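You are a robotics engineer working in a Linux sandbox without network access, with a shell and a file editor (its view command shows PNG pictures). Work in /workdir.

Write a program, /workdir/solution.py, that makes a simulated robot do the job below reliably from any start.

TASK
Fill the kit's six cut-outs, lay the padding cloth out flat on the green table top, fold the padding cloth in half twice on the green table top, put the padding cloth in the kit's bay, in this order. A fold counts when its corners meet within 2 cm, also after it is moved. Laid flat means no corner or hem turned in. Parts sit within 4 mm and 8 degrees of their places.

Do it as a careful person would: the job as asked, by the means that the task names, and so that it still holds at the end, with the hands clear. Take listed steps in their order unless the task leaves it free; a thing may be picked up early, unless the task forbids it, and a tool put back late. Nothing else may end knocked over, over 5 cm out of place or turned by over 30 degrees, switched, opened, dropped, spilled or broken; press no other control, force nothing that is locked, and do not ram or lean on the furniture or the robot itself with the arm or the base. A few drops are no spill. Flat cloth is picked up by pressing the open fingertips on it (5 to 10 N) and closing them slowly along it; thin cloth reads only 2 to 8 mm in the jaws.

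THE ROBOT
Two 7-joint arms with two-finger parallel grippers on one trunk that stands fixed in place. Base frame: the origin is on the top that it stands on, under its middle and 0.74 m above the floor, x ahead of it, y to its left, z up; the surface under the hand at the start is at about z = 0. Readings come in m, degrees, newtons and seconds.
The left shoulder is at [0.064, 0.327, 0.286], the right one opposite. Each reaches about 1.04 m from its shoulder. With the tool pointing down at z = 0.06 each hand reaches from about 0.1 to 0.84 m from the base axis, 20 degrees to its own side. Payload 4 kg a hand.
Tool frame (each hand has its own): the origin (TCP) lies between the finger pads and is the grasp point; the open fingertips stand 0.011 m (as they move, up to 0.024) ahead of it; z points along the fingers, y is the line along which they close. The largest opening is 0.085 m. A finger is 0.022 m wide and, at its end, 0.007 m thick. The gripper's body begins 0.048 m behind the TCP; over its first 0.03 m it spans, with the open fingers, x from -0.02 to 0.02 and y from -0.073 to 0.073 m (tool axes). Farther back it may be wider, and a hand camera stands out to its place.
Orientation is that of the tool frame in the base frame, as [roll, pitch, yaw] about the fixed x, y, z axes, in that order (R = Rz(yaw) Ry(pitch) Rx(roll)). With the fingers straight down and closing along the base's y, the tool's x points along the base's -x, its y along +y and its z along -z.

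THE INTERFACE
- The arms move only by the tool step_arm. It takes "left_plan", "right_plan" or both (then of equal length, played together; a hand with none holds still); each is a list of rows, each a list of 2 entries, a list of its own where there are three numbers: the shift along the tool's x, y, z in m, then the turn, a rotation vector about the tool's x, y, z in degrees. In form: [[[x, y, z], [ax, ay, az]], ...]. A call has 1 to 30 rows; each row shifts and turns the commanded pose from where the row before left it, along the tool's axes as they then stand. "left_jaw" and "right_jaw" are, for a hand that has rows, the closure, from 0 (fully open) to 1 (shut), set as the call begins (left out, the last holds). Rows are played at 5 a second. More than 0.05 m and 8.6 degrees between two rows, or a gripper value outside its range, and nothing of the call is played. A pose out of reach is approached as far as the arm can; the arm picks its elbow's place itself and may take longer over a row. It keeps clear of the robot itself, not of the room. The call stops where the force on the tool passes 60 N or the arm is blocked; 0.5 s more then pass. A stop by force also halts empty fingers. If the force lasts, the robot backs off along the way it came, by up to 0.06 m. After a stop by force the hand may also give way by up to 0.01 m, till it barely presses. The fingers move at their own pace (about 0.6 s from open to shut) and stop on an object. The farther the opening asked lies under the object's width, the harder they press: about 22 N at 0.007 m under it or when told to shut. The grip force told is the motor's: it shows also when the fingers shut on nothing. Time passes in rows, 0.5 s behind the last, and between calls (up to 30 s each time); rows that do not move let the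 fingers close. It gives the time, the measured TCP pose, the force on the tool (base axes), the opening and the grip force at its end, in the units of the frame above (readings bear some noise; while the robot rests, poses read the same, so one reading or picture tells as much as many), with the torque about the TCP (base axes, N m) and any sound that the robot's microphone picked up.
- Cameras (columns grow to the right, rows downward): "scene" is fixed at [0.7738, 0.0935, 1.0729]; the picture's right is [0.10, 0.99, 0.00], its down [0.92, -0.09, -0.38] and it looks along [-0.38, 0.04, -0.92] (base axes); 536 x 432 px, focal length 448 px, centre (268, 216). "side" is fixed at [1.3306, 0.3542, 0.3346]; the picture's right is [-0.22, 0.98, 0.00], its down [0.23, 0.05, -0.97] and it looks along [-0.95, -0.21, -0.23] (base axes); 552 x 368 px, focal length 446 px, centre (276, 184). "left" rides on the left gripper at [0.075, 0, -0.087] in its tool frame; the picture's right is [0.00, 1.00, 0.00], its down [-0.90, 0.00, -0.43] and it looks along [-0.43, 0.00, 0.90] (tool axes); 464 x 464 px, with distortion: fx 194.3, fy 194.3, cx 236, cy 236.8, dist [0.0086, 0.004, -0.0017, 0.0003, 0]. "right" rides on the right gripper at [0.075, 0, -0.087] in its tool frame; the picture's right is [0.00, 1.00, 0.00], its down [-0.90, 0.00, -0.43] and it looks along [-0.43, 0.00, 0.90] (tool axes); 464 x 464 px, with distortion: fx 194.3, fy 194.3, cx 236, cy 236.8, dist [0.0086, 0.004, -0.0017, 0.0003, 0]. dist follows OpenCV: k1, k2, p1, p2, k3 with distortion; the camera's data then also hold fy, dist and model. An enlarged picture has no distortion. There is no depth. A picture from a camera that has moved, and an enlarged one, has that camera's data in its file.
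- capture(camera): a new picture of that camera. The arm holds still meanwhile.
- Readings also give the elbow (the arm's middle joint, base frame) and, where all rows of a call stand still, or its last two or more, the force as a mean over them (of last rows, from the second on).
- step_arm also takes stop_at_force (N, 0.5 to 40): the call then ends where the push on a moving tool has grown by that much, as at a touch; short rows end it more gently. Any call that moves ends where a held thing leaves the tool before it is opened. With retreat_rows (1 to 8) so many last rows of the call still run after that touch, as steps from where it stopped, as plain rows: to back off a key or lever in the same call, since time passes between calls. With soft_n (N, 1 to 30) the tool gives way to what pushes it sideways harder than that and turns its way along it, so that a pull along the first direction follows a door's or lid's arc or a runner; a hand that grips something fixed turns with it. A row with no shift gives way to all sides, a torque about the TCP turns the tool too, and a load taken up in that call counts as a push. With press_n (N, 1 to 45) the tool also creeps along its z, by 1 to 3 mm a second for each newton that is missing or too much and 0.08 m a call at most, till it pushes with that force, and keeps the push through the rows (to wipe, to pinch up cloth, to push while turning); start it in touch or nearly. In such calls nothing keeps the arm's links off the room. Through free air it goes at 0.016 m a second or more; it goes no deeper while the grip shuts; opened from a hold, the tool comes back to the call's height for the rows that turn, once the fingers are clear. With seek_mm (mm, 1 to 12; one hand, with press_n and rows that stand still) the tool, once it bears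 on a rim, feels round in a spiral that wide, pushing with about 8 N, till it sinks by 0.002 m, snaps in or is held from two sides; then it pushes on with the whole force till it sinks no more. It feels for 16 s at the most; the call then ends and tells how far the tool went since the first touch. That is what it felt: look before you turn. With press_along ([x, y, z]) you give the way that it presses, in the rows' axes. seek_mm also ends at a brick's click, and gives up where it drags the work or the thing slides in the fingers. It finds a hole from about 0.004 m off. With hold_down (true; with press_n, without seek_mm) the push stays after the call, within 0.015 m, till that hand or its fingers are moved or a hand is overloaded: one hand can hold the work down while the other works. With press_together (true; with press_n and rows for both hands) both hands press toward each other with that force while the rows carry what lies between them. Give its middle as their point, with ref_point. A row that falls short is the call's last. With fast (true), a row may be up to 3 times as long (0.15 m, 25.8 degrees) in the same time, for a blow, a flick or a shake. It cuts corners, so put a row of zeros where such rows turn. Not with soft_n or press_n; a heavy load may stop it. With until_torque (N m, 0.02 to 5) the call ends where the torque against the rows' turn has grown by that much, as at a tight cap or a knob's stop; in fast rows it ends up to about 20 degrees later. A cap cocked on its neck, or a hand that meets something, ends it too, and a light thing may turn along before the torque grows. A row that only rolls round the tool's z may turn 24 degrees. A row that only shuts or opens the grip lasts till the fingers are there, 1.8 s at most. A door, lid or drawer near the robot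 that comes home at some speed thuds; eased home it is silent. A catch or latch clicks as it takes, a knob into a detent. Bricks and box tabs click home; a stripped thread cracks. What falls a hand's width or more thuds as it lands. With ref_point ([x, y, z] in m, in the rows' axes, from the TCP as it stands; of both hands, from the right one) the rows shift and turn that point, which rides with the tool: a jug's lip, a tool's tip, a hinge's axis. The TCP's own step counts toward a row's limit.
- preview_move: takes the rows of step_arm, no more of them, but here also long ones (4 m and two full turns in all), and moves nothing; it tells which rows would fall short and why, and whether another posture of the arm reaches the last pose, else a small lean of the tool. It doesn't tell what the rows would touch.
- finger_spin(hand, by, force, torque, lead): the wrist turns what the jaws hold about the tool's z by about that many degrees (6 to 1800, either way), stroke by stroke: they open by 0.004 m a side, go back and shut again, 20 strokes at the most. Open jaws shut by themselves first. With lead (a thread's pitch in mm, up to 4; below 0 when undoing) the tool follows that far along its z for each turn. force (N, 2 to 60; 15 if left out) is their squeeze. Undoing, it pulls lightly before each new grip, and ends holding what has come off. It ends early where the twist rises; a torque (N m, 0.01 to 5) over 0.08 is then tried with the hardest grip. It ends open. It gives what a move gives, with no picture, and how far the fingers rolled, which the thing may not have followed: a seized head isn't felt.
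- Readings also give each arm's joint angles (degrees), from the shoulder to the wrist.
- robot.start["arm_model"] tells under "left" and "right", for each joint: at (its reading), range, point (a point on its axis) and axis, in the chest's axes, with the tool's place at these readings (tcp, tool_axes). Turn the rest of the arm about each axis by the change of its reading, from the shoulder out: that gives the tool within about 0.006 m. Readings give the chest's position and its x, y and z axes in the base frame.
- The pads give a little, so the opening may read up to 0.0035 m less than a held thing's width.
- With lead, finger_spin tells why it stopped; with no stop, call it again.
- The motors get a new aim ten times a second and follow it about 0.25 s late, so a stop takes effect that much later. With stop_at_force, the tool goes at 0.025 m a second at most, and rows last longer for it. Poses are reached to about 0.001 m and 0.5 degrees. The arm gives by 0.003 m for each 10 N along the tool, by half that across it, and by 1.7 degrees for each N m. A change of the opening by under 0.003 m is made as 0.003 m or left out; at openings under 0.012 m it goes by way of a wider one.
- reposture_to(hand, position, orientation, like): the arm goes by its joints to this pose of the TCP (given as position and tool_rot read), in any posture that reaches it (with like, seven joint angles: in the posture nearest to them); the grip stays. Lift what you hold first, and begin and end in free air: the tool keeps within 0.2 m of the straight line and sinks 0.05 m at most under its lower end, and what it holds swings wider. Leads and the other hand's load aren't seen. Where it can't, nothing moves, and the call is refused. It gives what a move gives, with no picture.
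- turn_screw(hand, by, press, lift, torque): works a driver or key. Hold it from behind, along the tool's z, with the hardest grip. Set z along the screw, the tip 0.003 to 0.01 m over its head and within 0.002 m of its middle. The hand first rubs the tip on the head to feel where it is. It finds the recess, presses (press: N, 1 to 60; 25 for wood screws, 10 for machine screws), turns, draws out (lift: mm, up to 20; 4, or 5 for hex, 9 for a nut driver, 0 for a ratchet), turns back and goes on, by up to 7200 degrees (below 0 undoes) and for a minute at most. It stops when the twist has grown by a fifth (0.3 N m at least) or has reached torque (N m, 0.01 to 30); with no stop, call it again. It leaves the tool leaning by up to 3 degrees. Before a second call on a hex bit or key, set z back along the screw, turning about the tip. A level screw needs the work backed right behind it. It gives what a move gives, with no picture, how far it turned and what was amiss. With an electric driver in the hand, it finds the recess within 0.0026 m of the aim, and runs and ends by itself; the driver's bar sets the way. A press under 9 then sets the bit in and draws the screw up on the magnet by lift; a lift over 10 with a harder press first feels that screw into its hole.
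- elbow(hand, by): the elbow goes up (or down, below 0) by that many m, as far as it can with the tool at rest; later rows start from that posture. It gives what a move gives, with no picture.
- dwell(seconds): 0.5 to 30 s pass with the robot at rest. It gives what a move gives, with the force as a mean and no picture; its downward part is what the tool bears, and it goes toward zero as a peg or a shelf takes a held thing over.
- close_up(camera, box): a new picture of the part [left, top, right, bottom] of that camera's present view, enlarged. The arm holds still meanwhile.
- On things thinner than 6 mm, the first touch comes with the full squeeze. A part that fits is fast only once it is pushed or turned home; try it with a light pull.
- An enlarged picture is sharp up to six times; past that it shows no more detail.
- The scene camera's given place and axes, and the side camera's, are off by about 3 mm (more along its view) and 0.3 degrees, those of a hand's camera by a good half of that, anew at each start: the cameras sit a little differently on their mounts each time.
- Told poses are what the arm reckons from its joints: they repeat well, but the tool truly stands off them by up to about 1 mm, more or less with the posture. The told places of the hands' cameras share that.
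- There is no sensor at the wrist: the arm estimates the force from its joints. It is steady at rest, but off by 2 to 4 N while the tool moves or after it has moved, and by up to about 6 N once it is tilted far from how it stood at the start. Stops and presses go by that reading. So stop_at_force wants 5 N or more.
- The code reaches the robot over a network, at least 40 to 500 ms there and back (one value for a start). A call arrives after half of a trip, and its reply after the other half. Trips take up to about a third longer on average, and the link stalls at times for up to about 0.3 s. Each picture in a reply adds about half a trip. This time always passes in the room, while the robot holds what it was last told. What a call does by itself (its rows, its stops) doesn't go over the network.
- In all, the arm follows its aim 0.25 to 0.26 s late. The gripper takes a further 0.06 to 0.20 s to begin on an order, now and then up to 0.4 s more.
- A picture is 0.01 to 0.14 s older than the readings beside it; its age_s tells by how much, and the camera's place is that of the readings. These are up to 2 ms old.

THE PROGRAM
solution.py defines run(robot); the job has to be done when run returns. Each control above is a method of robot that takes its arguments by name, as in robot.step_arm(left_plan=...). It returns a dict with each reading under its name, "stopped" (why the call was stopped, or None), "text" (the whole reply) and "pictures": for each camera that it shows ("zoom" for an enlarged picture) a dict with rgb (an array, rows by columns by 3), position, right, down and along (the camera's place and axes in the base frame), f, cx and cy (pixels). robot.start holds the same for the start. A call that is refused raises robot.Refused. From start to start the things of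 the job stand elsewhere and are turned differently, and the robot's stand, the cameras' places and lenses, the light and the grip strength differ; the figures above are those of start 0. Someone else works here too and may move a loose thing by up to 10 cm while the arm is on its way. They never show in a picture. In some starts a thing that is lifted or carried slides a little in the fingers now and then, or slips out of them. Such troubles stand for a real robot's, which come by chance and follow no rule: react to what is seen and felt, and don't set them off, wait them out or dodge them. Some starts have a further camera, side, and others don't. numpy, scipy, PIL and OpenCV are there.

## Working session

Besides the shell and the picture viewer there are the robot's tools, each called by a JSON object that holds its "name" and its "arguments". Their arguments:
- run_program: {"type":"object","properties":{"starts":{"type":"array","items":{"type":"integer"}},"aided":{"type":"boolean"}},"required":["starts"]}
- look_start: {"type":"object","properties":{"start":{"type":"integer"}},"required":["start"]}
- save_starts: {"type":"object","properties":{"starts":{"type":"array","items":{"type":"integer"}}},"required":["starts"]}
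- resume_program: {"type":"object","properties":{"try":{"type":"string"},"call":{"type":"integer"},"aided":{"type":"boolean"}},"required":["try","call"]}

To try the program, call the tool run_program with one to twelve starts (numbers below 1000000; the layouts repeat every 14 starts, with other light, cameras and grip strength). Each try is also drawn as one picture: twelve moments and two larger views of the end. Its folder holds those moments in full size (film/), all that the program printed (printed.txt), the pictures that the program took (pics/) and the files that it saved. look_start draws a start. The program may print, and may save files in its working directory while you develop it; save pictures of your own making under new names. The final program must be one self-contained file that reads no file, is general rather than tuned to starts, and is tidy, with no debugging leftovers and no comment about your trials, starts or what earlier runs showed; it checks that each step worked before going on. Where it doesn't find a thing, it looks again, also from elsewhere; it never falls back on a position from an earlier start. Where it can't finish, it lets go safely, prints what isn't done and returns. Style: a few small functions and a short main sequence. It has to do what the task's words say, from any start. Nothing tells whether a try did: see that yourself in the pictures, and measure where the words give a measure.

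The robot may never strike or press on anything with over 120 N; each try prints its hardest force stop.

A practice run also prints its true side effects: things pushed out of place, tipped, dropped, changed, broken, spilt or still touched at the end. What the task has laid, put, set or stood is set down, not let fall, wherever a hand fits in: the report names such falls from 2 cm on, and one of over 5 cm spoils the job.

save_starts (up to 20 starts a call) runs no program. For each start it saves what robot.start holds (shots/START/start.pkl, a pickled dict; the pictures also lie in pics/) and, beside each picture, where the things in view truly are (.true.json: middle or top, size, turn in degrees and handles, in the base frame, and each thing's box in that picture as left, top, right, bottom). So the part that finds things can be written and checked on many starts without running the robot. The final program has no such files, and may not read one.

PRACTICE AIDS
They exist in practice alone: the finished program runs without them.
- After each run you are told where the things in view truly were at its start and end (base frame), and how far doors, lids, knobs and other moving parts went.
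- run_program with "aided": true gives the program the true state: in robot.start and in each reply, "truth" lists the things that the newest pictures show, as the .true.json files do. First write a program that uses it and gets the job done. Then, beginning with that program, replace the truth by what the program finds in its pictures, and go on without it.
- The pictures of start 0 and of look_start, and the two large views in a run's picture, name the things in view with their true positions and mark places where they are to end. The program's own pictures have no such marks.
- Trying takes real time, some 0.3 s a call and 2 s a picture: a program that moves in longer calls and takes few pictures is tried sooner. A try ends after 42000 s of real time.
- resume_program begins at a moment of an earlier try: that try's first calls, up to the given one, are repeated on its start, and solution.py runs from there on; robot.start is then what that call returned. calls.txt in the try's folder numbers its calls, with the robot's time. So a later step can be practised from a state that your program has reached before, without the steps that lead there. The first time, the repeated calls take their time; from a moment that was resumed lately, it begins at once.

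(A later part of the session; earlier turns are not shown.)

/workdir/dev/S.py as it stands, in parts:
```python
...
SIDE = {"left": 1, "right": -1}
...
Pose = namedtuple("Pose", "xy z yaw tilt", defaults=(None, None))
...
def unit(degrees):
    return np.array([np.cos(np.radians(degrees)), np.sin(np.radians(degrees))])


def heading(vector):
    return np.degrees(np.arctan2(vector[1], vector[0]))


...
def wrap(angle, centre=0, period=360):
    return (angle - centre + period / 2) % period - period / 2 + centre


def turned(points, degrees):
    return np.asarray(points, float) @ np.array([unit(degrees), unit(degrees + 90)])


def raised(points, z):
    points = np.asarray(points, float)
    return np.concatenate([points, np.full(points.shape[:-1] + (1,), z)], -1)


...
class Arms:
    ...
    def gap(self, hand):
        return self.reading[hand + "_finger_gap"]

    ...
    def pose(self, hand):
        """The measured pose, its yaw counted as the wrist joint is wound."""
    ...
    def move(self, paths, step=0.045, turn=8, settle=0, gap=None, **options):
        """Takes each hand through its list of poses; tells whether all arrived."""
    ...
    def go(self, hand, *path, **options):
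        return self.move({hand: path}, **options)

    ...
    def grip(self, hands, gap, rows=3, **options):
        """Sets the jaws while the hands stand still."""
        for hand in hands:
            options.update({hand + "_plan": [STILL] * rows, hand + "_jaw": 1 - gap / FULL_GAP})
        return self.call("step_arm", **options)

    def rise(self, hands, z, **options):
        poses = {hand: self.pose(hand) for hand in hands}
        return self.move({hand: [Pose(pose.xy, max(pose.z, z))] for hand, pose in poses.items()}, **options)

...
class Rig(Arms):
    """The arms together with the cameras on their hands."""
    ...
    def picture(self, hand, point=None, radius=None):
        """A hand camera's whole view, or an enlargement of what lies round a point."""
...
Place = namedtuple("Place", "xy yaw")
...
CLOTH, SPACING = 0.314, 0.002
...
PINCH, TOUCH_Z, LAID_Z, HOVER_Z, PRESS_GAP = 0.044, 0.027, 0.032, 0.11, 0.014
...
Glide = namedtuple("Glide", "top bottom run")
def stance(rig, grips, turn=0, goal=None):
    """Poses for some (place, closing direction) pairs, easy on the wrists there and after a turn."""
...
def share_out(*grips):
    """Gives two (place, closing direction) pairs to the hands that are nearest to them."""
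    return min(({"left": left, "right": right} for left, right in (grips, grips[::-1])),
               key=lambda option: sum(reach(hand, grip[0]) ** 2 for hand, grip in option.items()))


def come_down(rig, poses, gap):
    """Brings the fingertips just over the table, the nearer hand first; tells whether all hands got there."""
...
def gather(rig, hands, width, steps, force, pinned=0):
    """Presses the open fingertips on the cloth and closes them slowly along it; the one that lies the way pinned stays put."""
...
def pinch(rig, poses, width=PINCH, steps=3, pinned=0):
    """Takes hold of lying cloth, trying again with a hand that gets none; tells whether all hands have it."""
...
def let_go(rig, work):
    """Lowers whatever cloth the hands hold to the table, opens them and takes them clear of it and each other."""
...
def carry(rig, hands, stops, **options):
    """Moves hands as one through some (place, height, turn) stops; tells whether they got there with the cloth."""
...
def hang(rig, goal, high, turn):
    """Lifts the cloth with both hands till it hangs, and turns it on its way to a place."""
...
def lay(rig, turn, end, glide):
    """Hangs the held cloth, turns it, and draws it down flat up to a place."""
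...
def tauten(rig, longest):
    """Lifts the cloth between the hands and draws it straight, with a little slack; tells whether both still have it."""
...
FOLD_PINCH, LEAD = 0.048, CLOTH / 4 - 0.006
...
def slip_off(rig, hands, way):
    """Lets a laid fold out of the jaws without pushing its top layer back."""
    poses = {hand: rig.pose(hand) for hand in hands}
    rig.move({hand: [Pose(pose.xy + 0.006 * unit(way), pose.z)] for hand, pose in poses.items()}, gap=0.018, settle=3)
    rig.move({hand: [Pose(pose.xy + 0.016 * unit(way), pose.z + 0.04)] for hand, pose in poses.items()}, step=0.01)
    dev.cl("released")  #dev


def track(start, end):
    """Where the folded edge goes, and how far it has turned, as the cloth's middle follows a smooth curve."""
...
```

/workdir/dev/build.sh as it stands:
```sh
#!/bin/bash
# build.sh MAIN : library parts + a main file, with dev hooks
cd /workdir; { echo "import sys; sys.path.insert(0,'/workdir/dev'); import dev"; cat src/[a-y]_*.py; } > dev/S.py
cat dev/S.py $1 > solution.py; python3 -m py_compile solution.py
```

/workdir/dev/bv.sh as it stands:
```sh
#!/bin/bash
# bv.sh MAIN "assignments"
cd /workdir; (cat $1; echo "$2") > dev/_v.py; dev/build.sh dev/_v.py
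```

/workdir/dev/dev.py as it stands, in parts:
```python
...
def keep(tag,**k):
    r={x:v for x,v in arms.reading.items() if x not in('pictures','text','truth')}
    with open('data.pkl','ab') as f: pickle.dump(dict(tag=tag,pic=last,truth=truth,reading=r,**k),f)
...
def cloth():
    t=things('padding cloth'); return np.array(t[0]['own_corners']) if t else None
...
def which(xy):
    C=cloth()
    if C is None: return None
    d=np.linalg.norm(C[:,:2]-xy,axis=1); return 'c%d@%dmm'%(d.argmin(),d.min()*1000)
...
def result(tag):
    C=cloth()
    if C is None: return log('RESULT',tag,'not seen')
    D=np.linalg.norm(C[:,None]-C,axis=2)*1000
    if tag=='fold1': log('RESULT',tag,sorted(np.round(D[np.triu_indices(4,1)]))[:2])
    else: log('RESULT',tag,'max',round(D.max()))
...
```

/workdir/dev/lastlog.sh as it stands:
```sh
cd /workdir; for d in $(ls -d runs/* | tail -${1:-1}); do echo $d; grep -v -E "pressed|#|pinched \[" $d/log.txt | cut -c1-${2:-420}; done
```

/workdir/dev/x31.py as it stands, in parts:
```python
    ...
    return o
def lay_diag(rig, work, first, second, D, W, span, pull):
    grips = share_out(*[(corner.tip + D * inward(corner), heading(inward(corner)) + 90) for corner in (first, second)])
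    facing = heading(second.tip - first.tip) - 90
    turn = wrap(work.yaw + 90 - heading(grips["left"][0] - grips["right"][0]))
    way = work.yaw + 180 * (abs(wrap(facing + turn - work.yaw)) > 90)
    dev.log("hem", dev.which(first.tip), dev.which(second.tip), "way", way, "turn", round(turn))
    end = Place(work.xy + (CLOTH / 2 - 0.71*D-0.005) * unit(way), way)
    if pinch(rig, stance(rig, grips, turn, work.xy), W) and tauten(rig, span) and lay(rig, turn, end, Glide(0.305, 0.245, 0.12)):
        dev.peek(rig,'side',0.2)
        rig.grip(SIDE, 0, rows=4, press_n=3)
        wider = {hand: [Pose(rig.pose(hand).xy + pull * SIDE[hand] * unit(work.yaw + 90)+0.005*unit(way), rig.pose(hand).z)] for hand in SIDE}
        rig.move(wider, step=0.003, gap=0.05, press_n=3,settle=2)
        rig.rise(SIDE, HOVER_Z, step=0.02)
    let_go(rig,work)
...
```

View /workdir/dev/m1.png

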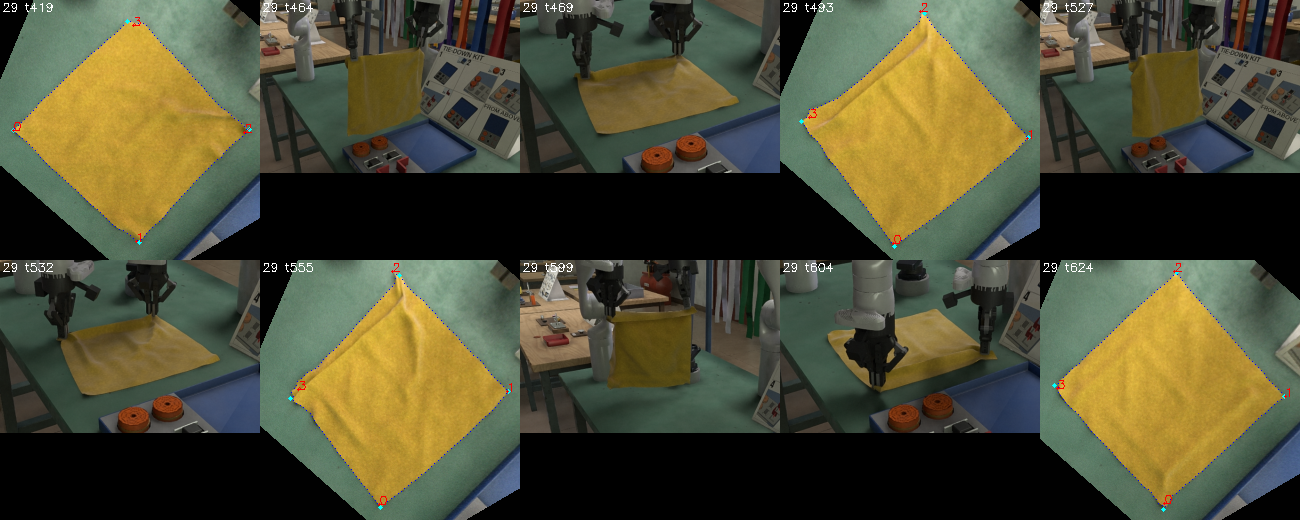

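```bash
cd /workdir; python3 - <<'E'
p='dev/x31.py'; s=open(p).read()
i=s.index('def lay_diag'); j=s.index('def run')
s=s[:i]+'''def lay_diag(rig, work, first, second, along, inset, W, span, pull, opn, steps):
    grips = share_out(*[(corner.tip + along * hem + inset * side, heading(hem))
                        for corner, hem, side in ((first, first.ahead, first.behind), (second, second.behind, second.ahead))])
    facing = heading(second.tip - first.tip) - 90
    turn = wrap(work.yaw + 90 - heading(grips["left"][0] - grips["right"][0]))
    way = work.yaw + 180 * (abs(wrap(facing + turn - work.yaw)) > 90)
    dev.log("hem", dev.which(first.tip), dev.which(second.tip), "way", way, "turn", round(turn))
    end = Place(work.xy + (CLOTH / 2 - inset) * unit(way), way)
    if pinch(rig, stance(rig, grips, turn, work.xy), W, steps) and tauten(rig, span) and lay(rig, turn, end, Glide(0.305, 0.245, 0.12)):
        def see(): 
            for h in SIDE: rig.picture(h,raised(rig.pose(h).xy,0.01),0.07); dev.keep('peek')
        rig.grip(SIDE, 0, rows=4, press_n=4); see()
        wider = {hand: [Pose(rig.pose(hand).xy + pull * SIDE[hand] * unit(work.yaw + 90), rig.pose(hand).z)] for hand in SIDE}
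        rig.move(wider, step=0.008, gap=opn, press_n=4,settle=1); see()
        rig.rise(SIDE, HOVER_Z, step=0.02)
    let_go(rig,work)
'''+s[j:]
open(p,'w').write(s)
E
dev/bv.sh dev/x31.py "A=(0.031,0.015,0.044,0.24,0.028,0.056,4); SEQ=[(225,)+A,(45,)+A,(225,)+A,(45,)+A]"
```

```text
(no output)
```

{"name": "resume_program", "arguments": {"try": "095_start29", "call": 236, "aided": true}}

```text
start 29: the program ran to its end; ended at 680 s after 153 calls; force stops 0; side effects: none; picture: runs/100_start29/film.png
truly, at the start (base frame, m): lashing coil middle [0.487, 0.115, 0.013], turned -172.0 degrees; small cam buckle middle [0.365, 0.107, 0.01], turned 15.0 degrees; edge guard middle [0.468, -0.074, 0.018], turned -124.0 degrees; lashing coil middle [0.368, 0.233, 0.013], turned 60.0 degrees; small cam buckle middle [0.398, 0.024, 0.01], turned 176.0 degrees; edge guard middle [0.591, 0.073, 0.018], turned -91.0 degrees; padding cloth middle [0.121, -0.167, 0.022], its own corners [[0.09, -0.264, 0.007], [0.153, -0.201, 0.002], [0.199, -0.129, 0.001], [0.06, -0.129, 0.001]], 19% lying open; green table top top [0.276, 0.163, 0.0], turned 45.0 degrees; kit's bay top [0.54, 0.365, 0.004], turned 45.0 degrees; leaflet middle [0.343, 0.51, 0.133], turned 50.0 degrees; kit tray middle [0.594, 0.311, 0.012], turned 45.0 degrees
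truly, at the end (base frame, m): lashing coil middle [0.598, 0.213, 0.029], turned 158.0 degrees; small cam buckle middle [0.649, 0.264, 0.026], turned 45.0 degrees; edge guard middle [0.696, 0.313, 0.034], turned 45.0 degrees; lashing coil middle [0.645, 0.165, 0.029], turned 31.0 degrees; small cam buckle middle [0.697, 0.217, 0.026], turned 45.0 degrees; edge guard middle [0.746, 0.265, 0.034], turned 45.0 degrees; padding cloth middle [0.345, 0.079, 0.002], its own corners [[0.352, -0.141, 0.013], [0.566, 0.079, 0.001], [0.346, 0.297, 0.013], [0.139, 0.073, 0.001]], 98% lying open; green table top top [0.276, 0.163, 0.0], turned 45.0 degrees; kit's bay top [0.54, 0.365, 0.004], turned 45.0 degrees
```

```bash
cd /workdir; dev/lastlog.sh; python3 dev/vw.py 10 150 cloth,peek "$(ls runs | tail -1)@1:" ; python3 - <<'E'
E
```

```text
runs/100_start29
  420 start 0.95 4/4/13 7/9/2 3/2/15 20/15/1 hems [289. 301. 296. 311.]
  420 225 [0.031 0.015 0.044 0.24 0.028 0.056 4] -2.067
  420 hem c3@12mm c0@1mm way 225 turn 1
  456   span 0.2397
  463   gaps [0.0023 0.0023]
  486 reposture left [5 34.4 52.3 58.1 -26.7 98.1 37.7]
  494 after 0.98 1/3/10 5/6/3 8/3/14 22/9/4 hems [308. 306. 311. 294.]
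  494 45 [0.031 0.015 0.044 0.24 0.028 0.056 4] -3.131
  494 hem c1@4mm c2@7mm way 45 turn 0
  523   span 0.2316
  531   gaps [0.0023 0.0023]
  558 after 0.98 3/3/11 3/2/1 4/1/13 15/13/1 hems [309. 312. 299. 304.]
  558 225 [0.031 0.015 0.044 0.24 0.028 0.056 4] -2.978
  558 hem c3@3mm c0@2mm way 225 turn 1
  582   span 0.2395
  590   gaps [0.0012 0.0023]
  619 after 0.97 3/4/11 4/3/1 5/2/11 54/44/1 hems [314. 262. 309. 308.]
  619 45 [0.031 0.015 0.044 0.24 0.028 0.056 4] -2.67
  619 hem c1@1mm c2@4mm way 45 turn -2
  646   span 0.232
  653   gaps [0.0023 0.0023]
  680 after 0.98 3/4/13 5/2/1 4/0/13 12/16/1 hems [310. 298. 307. 306.]
```

View /workdir/dev/m1.png

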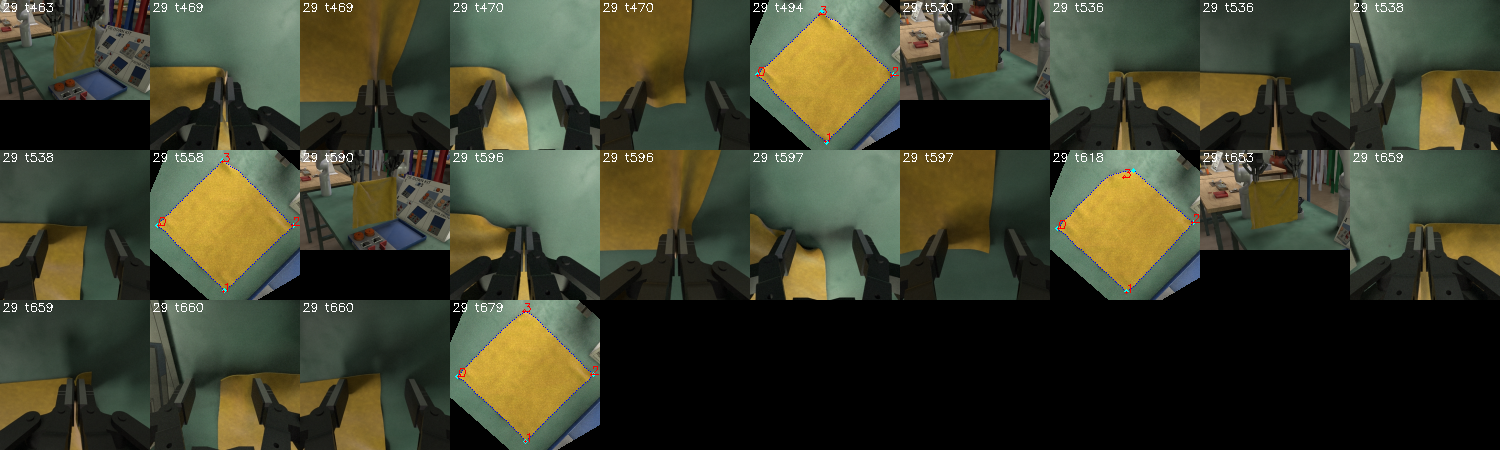

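```bash
cd /workdir; cat > dev/x32.py <<'E'

def run(robot):
    rig=Rig(robot); dev.RESUMED[0]=True; dev.YAW[0]=45
    edge=Place(np.array([0.4843,-0.1228]),135)
    dev.log(CENTRE,INS,PLAN)
    centre=np.array(CENTRE[:2]); line=CENTRE[2]; turn=edge.yaw-90-line
    poses = stance(rig, {hand: (centre + SIDE[hand] * (0.0785 - inset) * unit(line), line + 90) for hand, inset in zip(SIDE,INS)}, turn, edge.xy)
    G=[]
    def see(tag):
        C=dev.cloth(); n=(C[:,:2]-centre)@unit(line-90); e=(C[:,:2]-centre)@unit(line); G.append('%s g%.1f n%s e%s;'%(tag,1000*rig.gap('right'),np.int32(n*1000),np.int32(e*1000)))
        rig.picture('right',raised(poses['right'].xy,0.01),0.055); dev.keep('peek')
    come_down(rig,poses,FOLD_PINCH); crease=poses['left']
    for op,*a in PLAN:
        if op=='hold': rig.grip(["right"], a[0], rows=5, press_n=a[1], hold_down=True)
        if op=='hover': rig.go('right',poses['right']._replace(z=a[0]),gap=a[1])
        if op=='left': gather(rig, ["left"], FOLD_PINCH, 5, 8)
        if op=='lift': rig.go("left", Pose(crease.xy-a[1]*unit(line),0.027+a[0]), step=0.012, settle=2)
        if op=='close':
            for g in a[1:]: rig.grip(['right'],g,rows=3,press_n=a[0]); see('c')
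            continue
        if op=='gather': gather(rig,['right'],*a)
        if op=='shut': rig.go('right',rig.pose('right')._replace(z=rig.pose('right').z+0.0022)); rig.grip(['right'],0,rows=3)
        see(op)
    rig.move({"left": [Pose(crease.xy, 0.06)], "right": [Pose(rig.pose("right").xy, 0.06)]}, step=0.012); see('up')
    carry(rig,SIDE,[(centre,0.12,0)],step=0.02,settle=2); see('high')
    dev.log(*G)
E
dev/bv.sh dev/x32.py "CENTRE=(0.3472,0.089,91.33); INS=(0.0125,0.0125); PLAN=[('hold',0.048,8),('left',),('lift',0.035,0.005),('close',8,0.041,0.034,0.027,0.019,0.012,0.005),('shut',)]"
```

```text
(no output)
```

{"name": "resume_program", "arguments": {"try": "093_start5", "call": 374, "aided": true}}

```text
start 5: the program ran to its end; ended at 859 s after 38 calls; force stops 0; side effects: lk cloth is still touched; picture: runs/101_start5/film.png
truly, at the start (base frame, m): lashing coil middle [0.341, -0.062, 0.013], turned -38.0 degrees; small cam buckle middle [0.601, 0.069, 0.01], turned -159.0 degrees; edge guard middle [0.186, 0.062, 0.018], turned -162.0 degrees; lashing coil middle [0.351, 0.047, 0.013], turned -44.0 degrees; small cam buckle middle [0.403, 0.187, 0.01], turned -38.0 degrees; edge guard middle [0.447, 0.035, 0.018], turned 69.0 degrees; padding cloth middle [0.12, -0.141, 0.019], its own corners [[0.095, -0.249, 0.005], [0.162, -0.186, 0.002], [0.2, -0.114, 0.001], [0.063, -0.093, 0.001]], 23% lying open; green table top top [0.276, 0.163, 0.0], turned 45.0 degrees; kit's bay top [0.54, 0.365, 0.004], turned 45.0 degrees; leaflet middle [0.346, 0.546, 0.133], turned 43.0 degrees; kit tray middle [0.594, 0.311, 0.012], turned 45.0 degrees
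truly, at the end (base frame, m): lashing coil middle [0.599, 0.215, 0.029], turned -37.0 degrees; small cam buckle middle [0.649, 0.265, 0.026], turned 45.0 degrees; edge guard middle [0.698, 0.312, 0.034], turned 45.0 degrees; lashing coil middle [0.646, 0.167, 0.029], turned -43.0 degrees; small cam buckle middle [0.698, 0.216, 0.026], turned 45.0 degrees; edge guard middle [0.745, 0.266, 0.034], turned 45.0 degrees; padding cloth middle [0.351, 0.086, 0.044], its own corners [[0.276, 0.014, 0.001], [0.287, 0.007, 0.002], [0.421, 0.007, 0.007], [0.436, 0.018, 0.001]], 27% lying open; green table top top [0.276, 0.163, 0.0], turned 45.0 degrees; kit's bay top [0.54, 0.365, 0.004], turned 45.0 degrees; kit tray middle [0.594, 0.311, 0.012], turned 45.0 degrees; leaflet middle [0.346, 0.546, 0.133], turned 43.0 degrees
```

```bash
cd /workdir; dev/lastlog.sh 1 1200 | sed 's/; /\n/g'; python3 dev/vw.py 6 200 cloth,peek "$(ls runs | tail -1)"
```

```text
runs/101_start5
    0 [0.3472 0.089 91.33] [0.0125 0.0125] [[hold 0.048 8] [left] [lift 0.035 0.005] [close 8 0.041 0.034 0.027 0.019 0.012 0.005] [shut]]
  858 hold g48.3 n[-156 -157  156  157] e[-72 -76 -75 -74]
left g49.0 n[-153 -154  155  156] e[-57 -60 -63 -62]
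lift g49.0 n[-150 -148  144  146] e[-51 -57 -58 -57]
c g41.5 n[-149 -147  141  143] e[-51 -57 -60 -59]
c g34.7 n[-145 -144  138  140] e[-52 -58 -62 -61]
c g27.2 n[-142 -140  134  136] e[-54 -60 -65 -64]
c g19.0 n[-135 -133  127  137] e[-61 -66 -68 -63]
c g13.3 n[-135 -133  127  137] e[-61 -67 -69 -63]
c g9.5 n[-133 -130  127  137] e[-62 -68 -69 -63]
shut g4.1 n[-133 -124  125  137] e[-63 -70 -71 -63]
up g3.7 n[-131 -120  121  136] e[-64 -73 -76 -65]
high g3.7 n[-72 -62  72  87] e[-73 -80 -83 -73];
```

View /workdir/dev/m1.png

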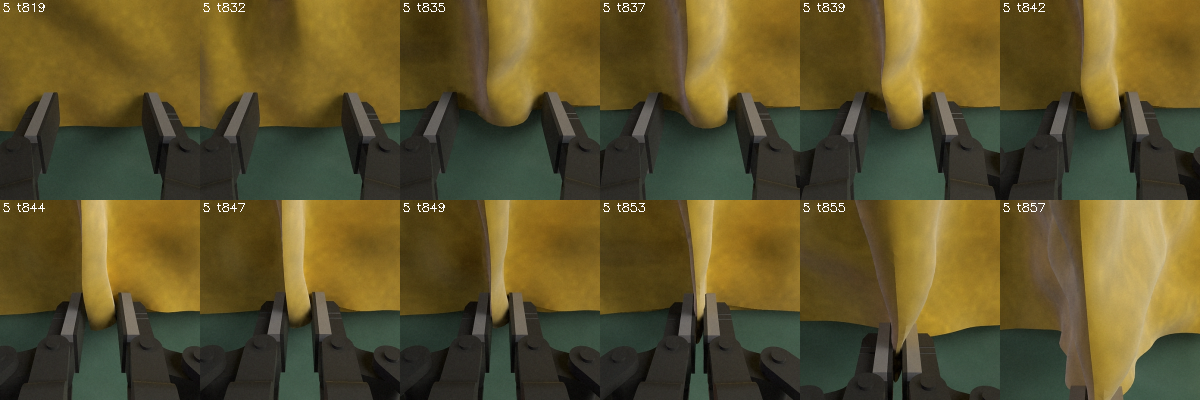

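```bash
cd /workdir; dev/bv.sh dev/x32.py "CENTRE=(0.3472,0.089,91.33); INS=(0.0125,0.018); PLAN=[('hover',0.031,0.048),('left',),('lift',0.035,0.005),('lift',0.05,0.009),('lift',0.06,0.013),('close',6,0.048,0.034,0.019,0.005),('shut',)]"
```

```text
(no output)
```

{"name": "resume_program", "arguments": {"try": "093_start5", "call": 374, "aided": true}}

```text
start 5: the program ran to its end; ended at 860 s after 38 calls; force stops 1, the hardest at 60 N; side effects: lk cloth is still touched; picture: runs/102_start5/film.png
truly, at the start (base frame, m): lashing coil middle [0.341, -0.062, 0.013], turned -38.0 degrees; small cam buckle middle [0.601, 0.069, 0.01], turned -159.0 degrees; edge guard middle [0.186, 0.062, 0.018], turned -162.0 degrees; lashing coil middle [0.351, 0.047, 0.013], turned -44.0 degrees; small cam buckle middle [0.403, 0.187, 0.01], turned -38.0 degrees; edge guard middle [0.447, 0.035, 0.018], turned 69.0 degrees; padding cloth middle [0.12, -0.141, 0.019], its own corners [[0.095, -0.249, 0.005], [0.162, -0.186, 0.002], [0.2, -0.114, 0.001], [0.063, -0.093, 0.001]], 23% lying open; green table top top [0.276, 0.163, 0.0], turned 45.0 degrees; kit's bay top [0.54, 0.365, 0.004], turned 45.0 degrees; leaflet middle [0.346, 0.546, 0.133], turned 43.0 degrees; kit tray middle [0.594, 0.311, 0.012], turned 45.0 degrees
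truly, at the end (base frame, m): lashing coil middle [0.599, 0.215, 0.029], turned -37.0 degrees; small cam buckle middle [0.649, 0.265, 0.026], turned 45.0 degrees; edge guard middle [0.698, 0.312, 0.034], turned 45.0 degrees; lashing coil middle [0.646, 0.167, 0.029], turned -43.0 degrees; small cam buckle middle [0.698, 0.216, 0.026], turned 45.0 degrees; edge guard middle [0.745, 0.266, 0.034], turned 45.0 degrees; padding cloth middle [0.35, 0.085, 0.043], its own corners [[0.277, 0.014, 0.001], [0.283, 0.006, 0.002], [0.418, 0.008, 0.005], [0.428, 0.013, 0.001]], 26% lying open; green table top top [0.276, 0.163, 0.0], turned 45.0 degrees; kit's bay top [0.54, 0.365, 0.004], turned 45.0 degrees; kit tray middle [0.594, 0.311, 0.012], turned 45.0 degrees; leaflet middle [0.346, 0.546, 0.133], turned 43.0 degrees
```

```bash
cd /workdir; dev/lastlog.sh 1 1200 | sed 's/; /\n/g'; python3 dev/vw.py 12 120 cloth,peek "$(ls runs | tail -1)"
```

```text
runs/102_start5
    0 [0.3472 0.089 91.33] [0.0125 0.018] [[hover 0.031 0.048] [left] [lift 0.035 0.005] [lift 0.05 0.009] [lift 0.06 0.013] [close 6 0.048 0.034 0.019 0.005] [shut]]
  835    stopped: stopped in row 5 (right hand): the force on the tool passed its limit at 60 N (the readings are from after the stop) (hand on the other arm)
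the commanded pose is now the measured one
  859 hover g48.3 n[-156 -159  156  157] e[-71 -76 -75 -74]
left g48.3 n[-154 -156  154  155] e[-53 -57 -62 -61]
lift g48.3 n[-149 -150  144  144] e[-50 -54 -55 -54]
lift g48.3 n[-146 -149  146  146] e[-38 -42 -49 -49]
lift g48.3 n[-143 -145  141  141] e[-38 -41 -48 -47]
c g48.3 n[-143 -145  141  141] e[-37 -41 -48 -47]
c g34.0 n[-138 -139  136  138] e[-39 -43 -50 -49]
c g19.0 n[-132 -133  127  134] e[-43 -47 -54 -51]
c g6.5 n[-129 -127  126  135] e[-47 -52 -56 -51]
shut g5.4 n[-129 -126  126  135] e[-47 -53 -56 -51]
up g4.1 n[-127 -122  121  131] e[-52 -60 -65 -59]
high g4.1 n[-71 -66  69  79] e[-73 -81 -82 -77];
```

View /workdir/dev/m1.png

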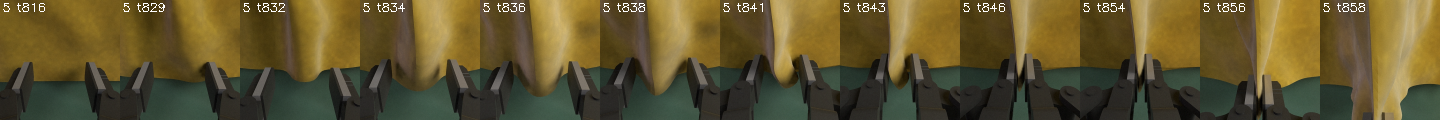

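```bash
cd /workdir; python3 - <<'E'
p='dev/x32.py'; s=open(p).read()
s=s.replace("rig.grip(['right'],g,rows=3,press_n=a[0]); see('c')","rig.grip(['right'],g,rows=3,**({'press_n':a[0]} if a[0] else {})); see('c')")
s=s.replace("""    dev.log(*G)""","""    dev.log(*G)
    beyond=edge.xy - 0.03 * unit(edge.yaw); end=Place(edge.xy+0.15*unit(edge.yaw),edge.yaw)
    stops = [(beyond, 0.05, 0)] + [(xy, 0.05, by) for xy, by in track(edge, end)]
    stops[-1] = stops[-1][0], LAID_Z, stops[-1][2]
    hang(rig,beyond,0.2,turn); carry(rig,SIDE,stops,step=0.015,settle=1); slip_off(rig,SIDE,end.yaw); dev.result('fold2'); dev.log(np.int32(1000*np.c_[turned(dev.cloth()[:,:2]-edge.xy,-135),dev.cloth()[:,2]]).tolist())""")
open(p,'w').write(s)
E
dev/bv.sh dev/x32.py "CENTRE=(0.3472,0.089,91.33); INS=(0.008,0.016); PLAN=[('hover',0.028,0.048),('left',),('lift',0.055,0.004),('close',0,0.034,0.019,0.008,0.0)]"
```

```text
(no output)
```

{"name": "resume_program", "arguments": {"try": "093_start5", "call": 374, "aided": true}}

```text
start 5: the program ran to its end; ended at 873 s after 38 calls; force stops 0; side effects: none; picture: runs/103_start5/film.png
truly, at the start (base frame, m): lashing coil middle [0.341, -0.062, 0.013], turned -38.0 degrees; small cam buckle middle [0.601, 0.069, 0.01], turned -159.0 degrees; edge guard middle [0.186, 0.062, 0.018], turned -162.0 degrees; lashing coil middle [0.351, 0.047, 0.013], turned -44.0 degrees; small cam buckle middle [0.403, 0.187, 0.01], turned -38.0 degrees; edge guard middle [0.447, 0.035, 0.018], turned 69.0 degrees; padding cloth middle [0.12, -0.141, 0.019], its own corners [[0.095, -0.249, 0.005], [0.162, -0.186, 0.002], [0.2, -0.114, 0.001], [0.063, -0.093, 0.001]], 23% lying open; green table top top [0.276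, 0.163, 0.0], turned 45.0 degrees; kit's bay top [0.54, 0.365, 0.004], turned 45.0 degrees; leaflet middle [0.346, 0.546, 0.133], turned 43.0 degrees; kit tray middle [0.594, 0.311, 0.012], turned 45.0 degrees
truly, at the end (base frame, m): lashing coil middle [0.599, 0.215, 0.029], turned -37.0 degrees; small cam buckle middle [0.649, 0.265, 0.026], turned 45.0 degrees; edge guard middle [0.698, 0.312, 0.034], turned 45.0 degrees; lashing coil middle [0.646, 0.167, 0.029], turned -43.0 degrees; small cam buckle middle [0.698, 0.216, 0.026], turned 45.0 degrees; edge guard middle [0.745, 0.266, 0.034], turned 45.0 degrees; padding cloth middle [0.361, -0.01, 0.004], its own corners [[0.357, -0.11, 0.003], [0.342, -0.105, 0.001], [0.348, -0.117, 0.014], [0.349, -0.117, 0.001]], 26% lying open; green table top top [0.276, 0.163, 0.0], turned 45.0 degrees; kit's bay top [0.54, 0.365, 0.004], turned 45.0 degrees; kit tray middle [0.594, 0.311, 0.012], turned 45.0 degrees; leaflet middle [0.346, 0.546, 0.133], turned 43.0 degrees
```

```bash
cd /workdir; dev/lastlog.sh 1 1200 | sed 's/; /\n/g'; python3 dev/vw.py 10 140 cloth,peek "$(ls runs | tail -1)"
```

```text
runs/103_start5
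    0 [0.3472 0.089 91.33] [0.008 0.016] [[hover 0.028 0.048] [left] [lift 0.055 0.004] [close 0 0.034 0.019 0.008 0]]
  853 hover g48.3 n[-156 -159  156  157] e[-71 -76 -75 -74]
left g48.3 n[-154 -155  154  155] e[-60 -64 -60 -60]
lift g48.3 n[-142 -144  142  143] e[-45 -49 -50 -49]
c g32.3 n[-135 -136  137  138] e[-46 -51 -51 -50]
c g18.7 n[-128 -128  132  133] e[-52 -56 -54 -53]
c g12.9 n[-127 -128  130  131] e[-52 -57 -56 -55]
c g10.9 n[-127 -128  129  130] e[-52 -57 -56 -55]
up g4.4 n[-122 -123  120  121] e[-59 -63 -69 -68]
high g4.4 n[-35 -39  33  31] e[ -96 -100  -99  -98];
  860   gaps [0.0031 0.0044]
  873 RESULT fold2 max 19
  873 [[99 80 3] [113 88 1] [100 92 14] [99 91 1]]
```

View /workdir/dev/m1.png

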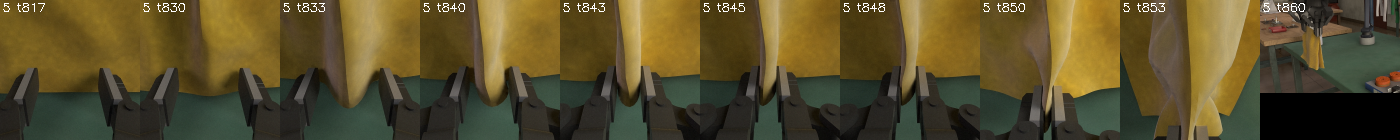

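```bash
cd /workdir; ls; ls src dev; wc -l src/*.py; cat src/a_core.py
```

```text
__pycache__
dev
pics
runs
shots
solution.py
src
start0
dev:
S.py
__pycache__
_v.py
aided_parts.py
build.sh
bv.sh
cl.py
counter
dev.py
final.sh
flip.py
last.sh
lastlog.sh
lib.py
m1.png
m2.png
mont.py
old_e_cloth.py
seq.py
sm.sh
src_080
src_086
src_095
t1.py
t10.py
t11.py
t12.py
t13.py
t14.py
t15.py
t16.py
t17.py
t18.py
t19.py
t2.py
t20.py
t21.py
t22.py
t23.py
t24.py
t3.py
t4.py
t5.py
t6.py
t7.py
t8.py
t9.py
vw.py
x0.py
x1.py
x10.py
x11.py
x12.py
x13.py
x14.py
x15.py
x16.py
x17.py
x18.py
x19.py
x2.py
x20.py
x21.py
x22.py
x23.py
x24.py
x25.py
x26.py
x27.py
x28.py
x29.py
x3.py
x30.py
x31.py
x32.py
x4.py
x5.py
x6.py
x7.py
x8.py
x9.py
xm.py
zm.sh

src:
a_core.py
b_eyes.py
c_kit.py
d_fill.py
e_shape.py
f_hands.py
g_spread.py
h_fold.py
i_main.py
  213 src/a_core.py
  167 src/b_eyes.py
  188 src/c_kit.py
  208 src/d_fill.py
  132 src/e_shape.py
  131 src/f_hands.py
  206 src/g_spread.py
  112 src/h_fold.py
   53 src/i_main.py
 1410 total
"""Fill the kit's cut-outs, spread the padding cloth, fold it twice and put it in the bay."""
import contextlib
import itertools
from collections import namedtuple

import cv2
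import numpy as np
from scipy.optimize import least_squares
from scipy.spatial.transform import Rotation

SIDE = {"left": 1, "right": -1}
FULL_GAP = 0.085
OTHER = {"left": "right", "right": "left"}
STILL = [[0, 0, 0], [0, 0, 0]]

# A hand's pose: TCP place, yaw (the camera is on the side yaw + 180, the jaws close along
# yaw + 90) and tilt (the way the wrist leans, in degrees; None leans only as reach needs).
Pose = namedtuple("Pose", "xy z yaw tilt", defaults=(None, None))


class Failed(Exception):
    """A step of the job could not be done."""


# ---------------------------------------------------------------- geometry

def unit(degrees):
    return np.array([np.cos(np.radians(degrees)), np.sin(np.radians(degrees))])


def heading(vector):
    return np.degrees(np.arctan2(vector[1], vector[0]))


def length(vectors):
    return np.linalg.norm(vectors, axis=-1)


def cross(a, b):
    return a[..., 0] * b[..., 1] - a[..., 1] * b[..., 0]


def wrap(angle, centre=0, period=360):
    return (angle - centre + period / 2) % period - period / 2 + centre


def turned(points, degrees):
    return np.asarray(points, float) @ np.array([unit(degrees), unit(degrees + 90)])


def raised(points, z):
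    points = np.asarray(points, float)
    return np.concatenate([points, np.full(points.shape[:-1] + (1,), z)], -1)


def tool_rotation(yaw, tilt=(0, 0)):
    upright = Rotation.from_euler("xyz", [180, 0, 180 + yaw], degrees=True)
    return Rotation.from_rotvec([-tilt[1], tilt[0], 0], degrees=True) * upright


def shoulder(hand):
    return np.array([0.064, 0.327 * SIDE[hand]])


def reach(hand, xy):
    return length(xy - shoulder(hand))


def easy_yaw(hand, xy):
    """The yaw at which the wrist joint is in the middle of its range."""
    return heading(xy - shoulder(hand)) + 180


def fitting_yaw(hand, xy, yaw, period=360):
    return wrap(yaw, easy_yaw(hand, xy), period)


def strain(hand, xy, yaw):
    """A cost that grows as a yaw nears the end of the wrist's range."""
    turn = abs(yaw - easy_yaw(hand, xy))
    return turn / 100 + max(turn - 125, 0) / 5 + max(turn - 155, 0) * 3


def needed_tilt(hand, xy, z, way=None):
    """The smallest lean of the tool, along a way or else to the shoulder, that lets the arm get there."""
    upper, fore, tool = 0.421, 0.315, 0.31
    way = unit(easy_yaw(hand, xy) if way is None else way)
    for lean in sorted(range(-50, 51), key=abs):
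        wrist = xy + tool * np.sin(np.radians(lean)) * way
        out, up = reach(hand, wrist), z + tool * np.cos(np.radians(lean)) - 0.286
        span = np.hypot(out, up)
        if 0.262 < span < 0.715:
            opening = np.arccos((upper ** 2 + span ** 2 - fore ** 2) / (2 * upper * span))
            lift = np.degrees(np.arctan2(out, up) - opening)
            bend = np.degrees(np.arccos((span ** 2 - upper ** 2 - fore ** 2) / (2 * upper * fore)))
            if lift > 8 and 180 - lift - bend - lean * way @ unit(easy_yaw(hand, wrist)) < 110:
                return lean * way
    return np.zeros(2)


def leans(hands, poses):
    """The tilts for hands that move together: as reach needs, the left one away from the right when they are close."""
    apart = np.subtract(poses[0].xy, poses[-1].xy)
    way = heading(apart) + 90 if 0 < length(apart) < 0.3 else None
    splay = 11 * unit(heading(apart)) * (0 < length(apart) < 0.16)
    return [needed_tilt(hand, pose.xy, pose.z, way) + side * splay * (hand == "left")
            for hand, pose, side in zip(hands, poses, (1, -1))]


# ---------------------------------------------------------------- arms

class Arms:
    """Moves the hands through poses and keeps the latest readings."""

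    def __init__(self, robot):
        self.robot = robot
        self.reading = robot.start

    def call(self, control, **arguments):
        reply = getattr(self.robot, control)(**arguments)
        if "left_position" in reply:
            self.reading = reply
        dev.called(self, control, reply)  #dev
        return reply

    def gap(self, hand):
        return self.reading[hand + "_finger_gap"]

    def force(self, hand):
        return np.array(self.reading[hand + "_wrist_force"])

    def pose(self, hand):
        """The measured pose, its yaw counted as the wrist joint is wound."""
        x, y, z = self.reading[hand + "_position"]
        rotation = Rotation.from_euler("xyz", self.reading[hand + "_tool_rot"], degrees=True)
        spin = (rotation * tool_rotation(0).inv()).as_quat()
        wound = easy_yaw(hand, (x, y)) - SIDE[hand] * self.reading[hand + "_joint angles"][6]
        yaw = wrap(np.degrees(2 * np.arctan2(spin[2], spin[3])), wound)
        lean = (rotation * tool_rotation(yaw).inv()).as_rotvec(degrees=True)
        return Pose(np.array([x, y]), z, yaw, np.array([lean[1], -lean[0]]))

    def rows(self, paths, step, turn):
        """Rows that take the hands through their lists of poses together."""
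        now = {hand: np.hstack(self.pose(hand)) for hand in paths}
        plans = {hand + "_plan": [] for hand in paths}
        for poses in zip(*paths.values()):
            goals = {hand: np.hstack([xy, z, now[hand][3] if yaw is None else yaw, lean if tilt is None else tilt])
                     for hand, (xy, z, yaw, tilt), lean in zip(paths, poses, leans(paths, poses))}
            changes = np.array([goals[hand] - now[hand] for hand in paths])
            count = 1 + int(max(length(changes[:, :3]).max() / step, length(changes[:, 3:]).max() / turn))
            for hand, change in zip(paths, changes):
                rotations = [tool_rotation(state[3], state[4:])
                             for state in np.linspace(now[hand], goals[hand], count + 1)]
                plans[hand + "_plan"] += [[a.inv().apply(change[:3] / count).tolist(),
                                           (a.inv() * b).as_rotvec(degrees=True).tolist()]
                                          for a, b in zip(rotations, rotations[1:])]
            now = goals
        return plans

    def move(self, paths, step=0.045, turn=8, settle=0, gap=None, **options):
        """Takes each hand through its list of poses; tells whether all arrived."""
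        plans = {name: plan + [STILL] * settle for name, plan in self.rows(paths, step, turn).items()}
        if gap is not None:
            options.update({hand + "_jaw": 1 - gap / FULL_GAP for hand in paths})
        for first in range(0, max(map(len, plans.values())), 30):
            part = {name: plan[first:first + 30] for name, plan in plans.items()}
            if self.call("step_arm", **part, **options)["stopped"]:
                return False
        dev.short(self, paths)  #dev
        return all(length(np.hstack(self.pose(hand))[:3] - np.hstack(path[-1][:2])) < 0.014
                   for hand, path in paths.items())

    def go(self, hand, *path, **options):
        return self.move({hand: path}, **options)

    def can(self, paths):
        """Whether the hands would get through their poses."""
        reply = self.call("preview_move", **self.rows(paths, 0.3, 60))
        dev.log("preview", reply["text"][:150])  #dev
        return not any("fall short" in key for key in reply)

    def grip(self, hands, gap, rows=3, **options):
        """Sets the jaws while the hands stand still."""
        for hand in hands:
            options.update({hand + "_plan": [STILL] * rows, hand + "_jaw": 1 - gap / FULL_GAP})
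        return self.call("step_arm", **options)

    def rise(self, hands, z, **options):
        poses = {hand: self.pose(hand) for hand in hands}
        return self.move({hand: [Pose(pose.xy, max(pose.z, z))] for hand, pose in poses.items()}, **options)

    def travel(self, hand, goal, *rest, **options):
        """Goes to a pose on an arc round the shoulder, which a straight line may pass too near."""
        here = self.pose(hand)
        ends = [(easy_yaw(hand, xy), reach(hand, xy), z, here.yaw if yaw is None else yaw)
                for xy, z, yaw, _ in (here, goal)]
        arc = np.linspace(*ends, 2 + int(abs(ends[1][0] - ends[0][0]) / 25))[1:-1]
        path = [Pose(shoulder(hand) - max(out, 0.29) * unit(angle), z, yaw) for angle, out, z, yaw in arc]
        return self.go(hand, *path, goal, *rest, **options)

    def park(self, hand, swing=20):
        """Takes a hand up and aside, and unwinds its arm if that is in an awkward posture."""
        spot, pose = shoulder(hand) + 0.52 * unit(SIDE[hand] * swing), self.pose(hand)
        outside = shoulder(hand) - max(reach(hand, pose.xy), 0.34) * unit(easy_yaw(hand, pose.xy))
        if length(pose.xy - spot) > 0.01:
            self.go(hand, Pose(pose.xy, max(pose.z, 0.13)), Pose(outside, max(pose.z, 0.3)))
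            self.travel(hand, Pose(spot, 0.36, 180))
        joints = self.reading[hand + "_joint angles"]
        if joints[1] < 3 or abs(joints[2]) > 50 or length(self.pose(hand).xy - spot) > 0.02:
            dev.log("reposture", hand, joints)  #dev
            with contextlib.suppress(self.robot.Refused):
                self.call("reposture_to", hand=hand, position=[*spot.tolist(), 0.36],
                          orientation=[180, 0, 0], like=[-swing, 30, 0, 90, 0, 70, swing])
```

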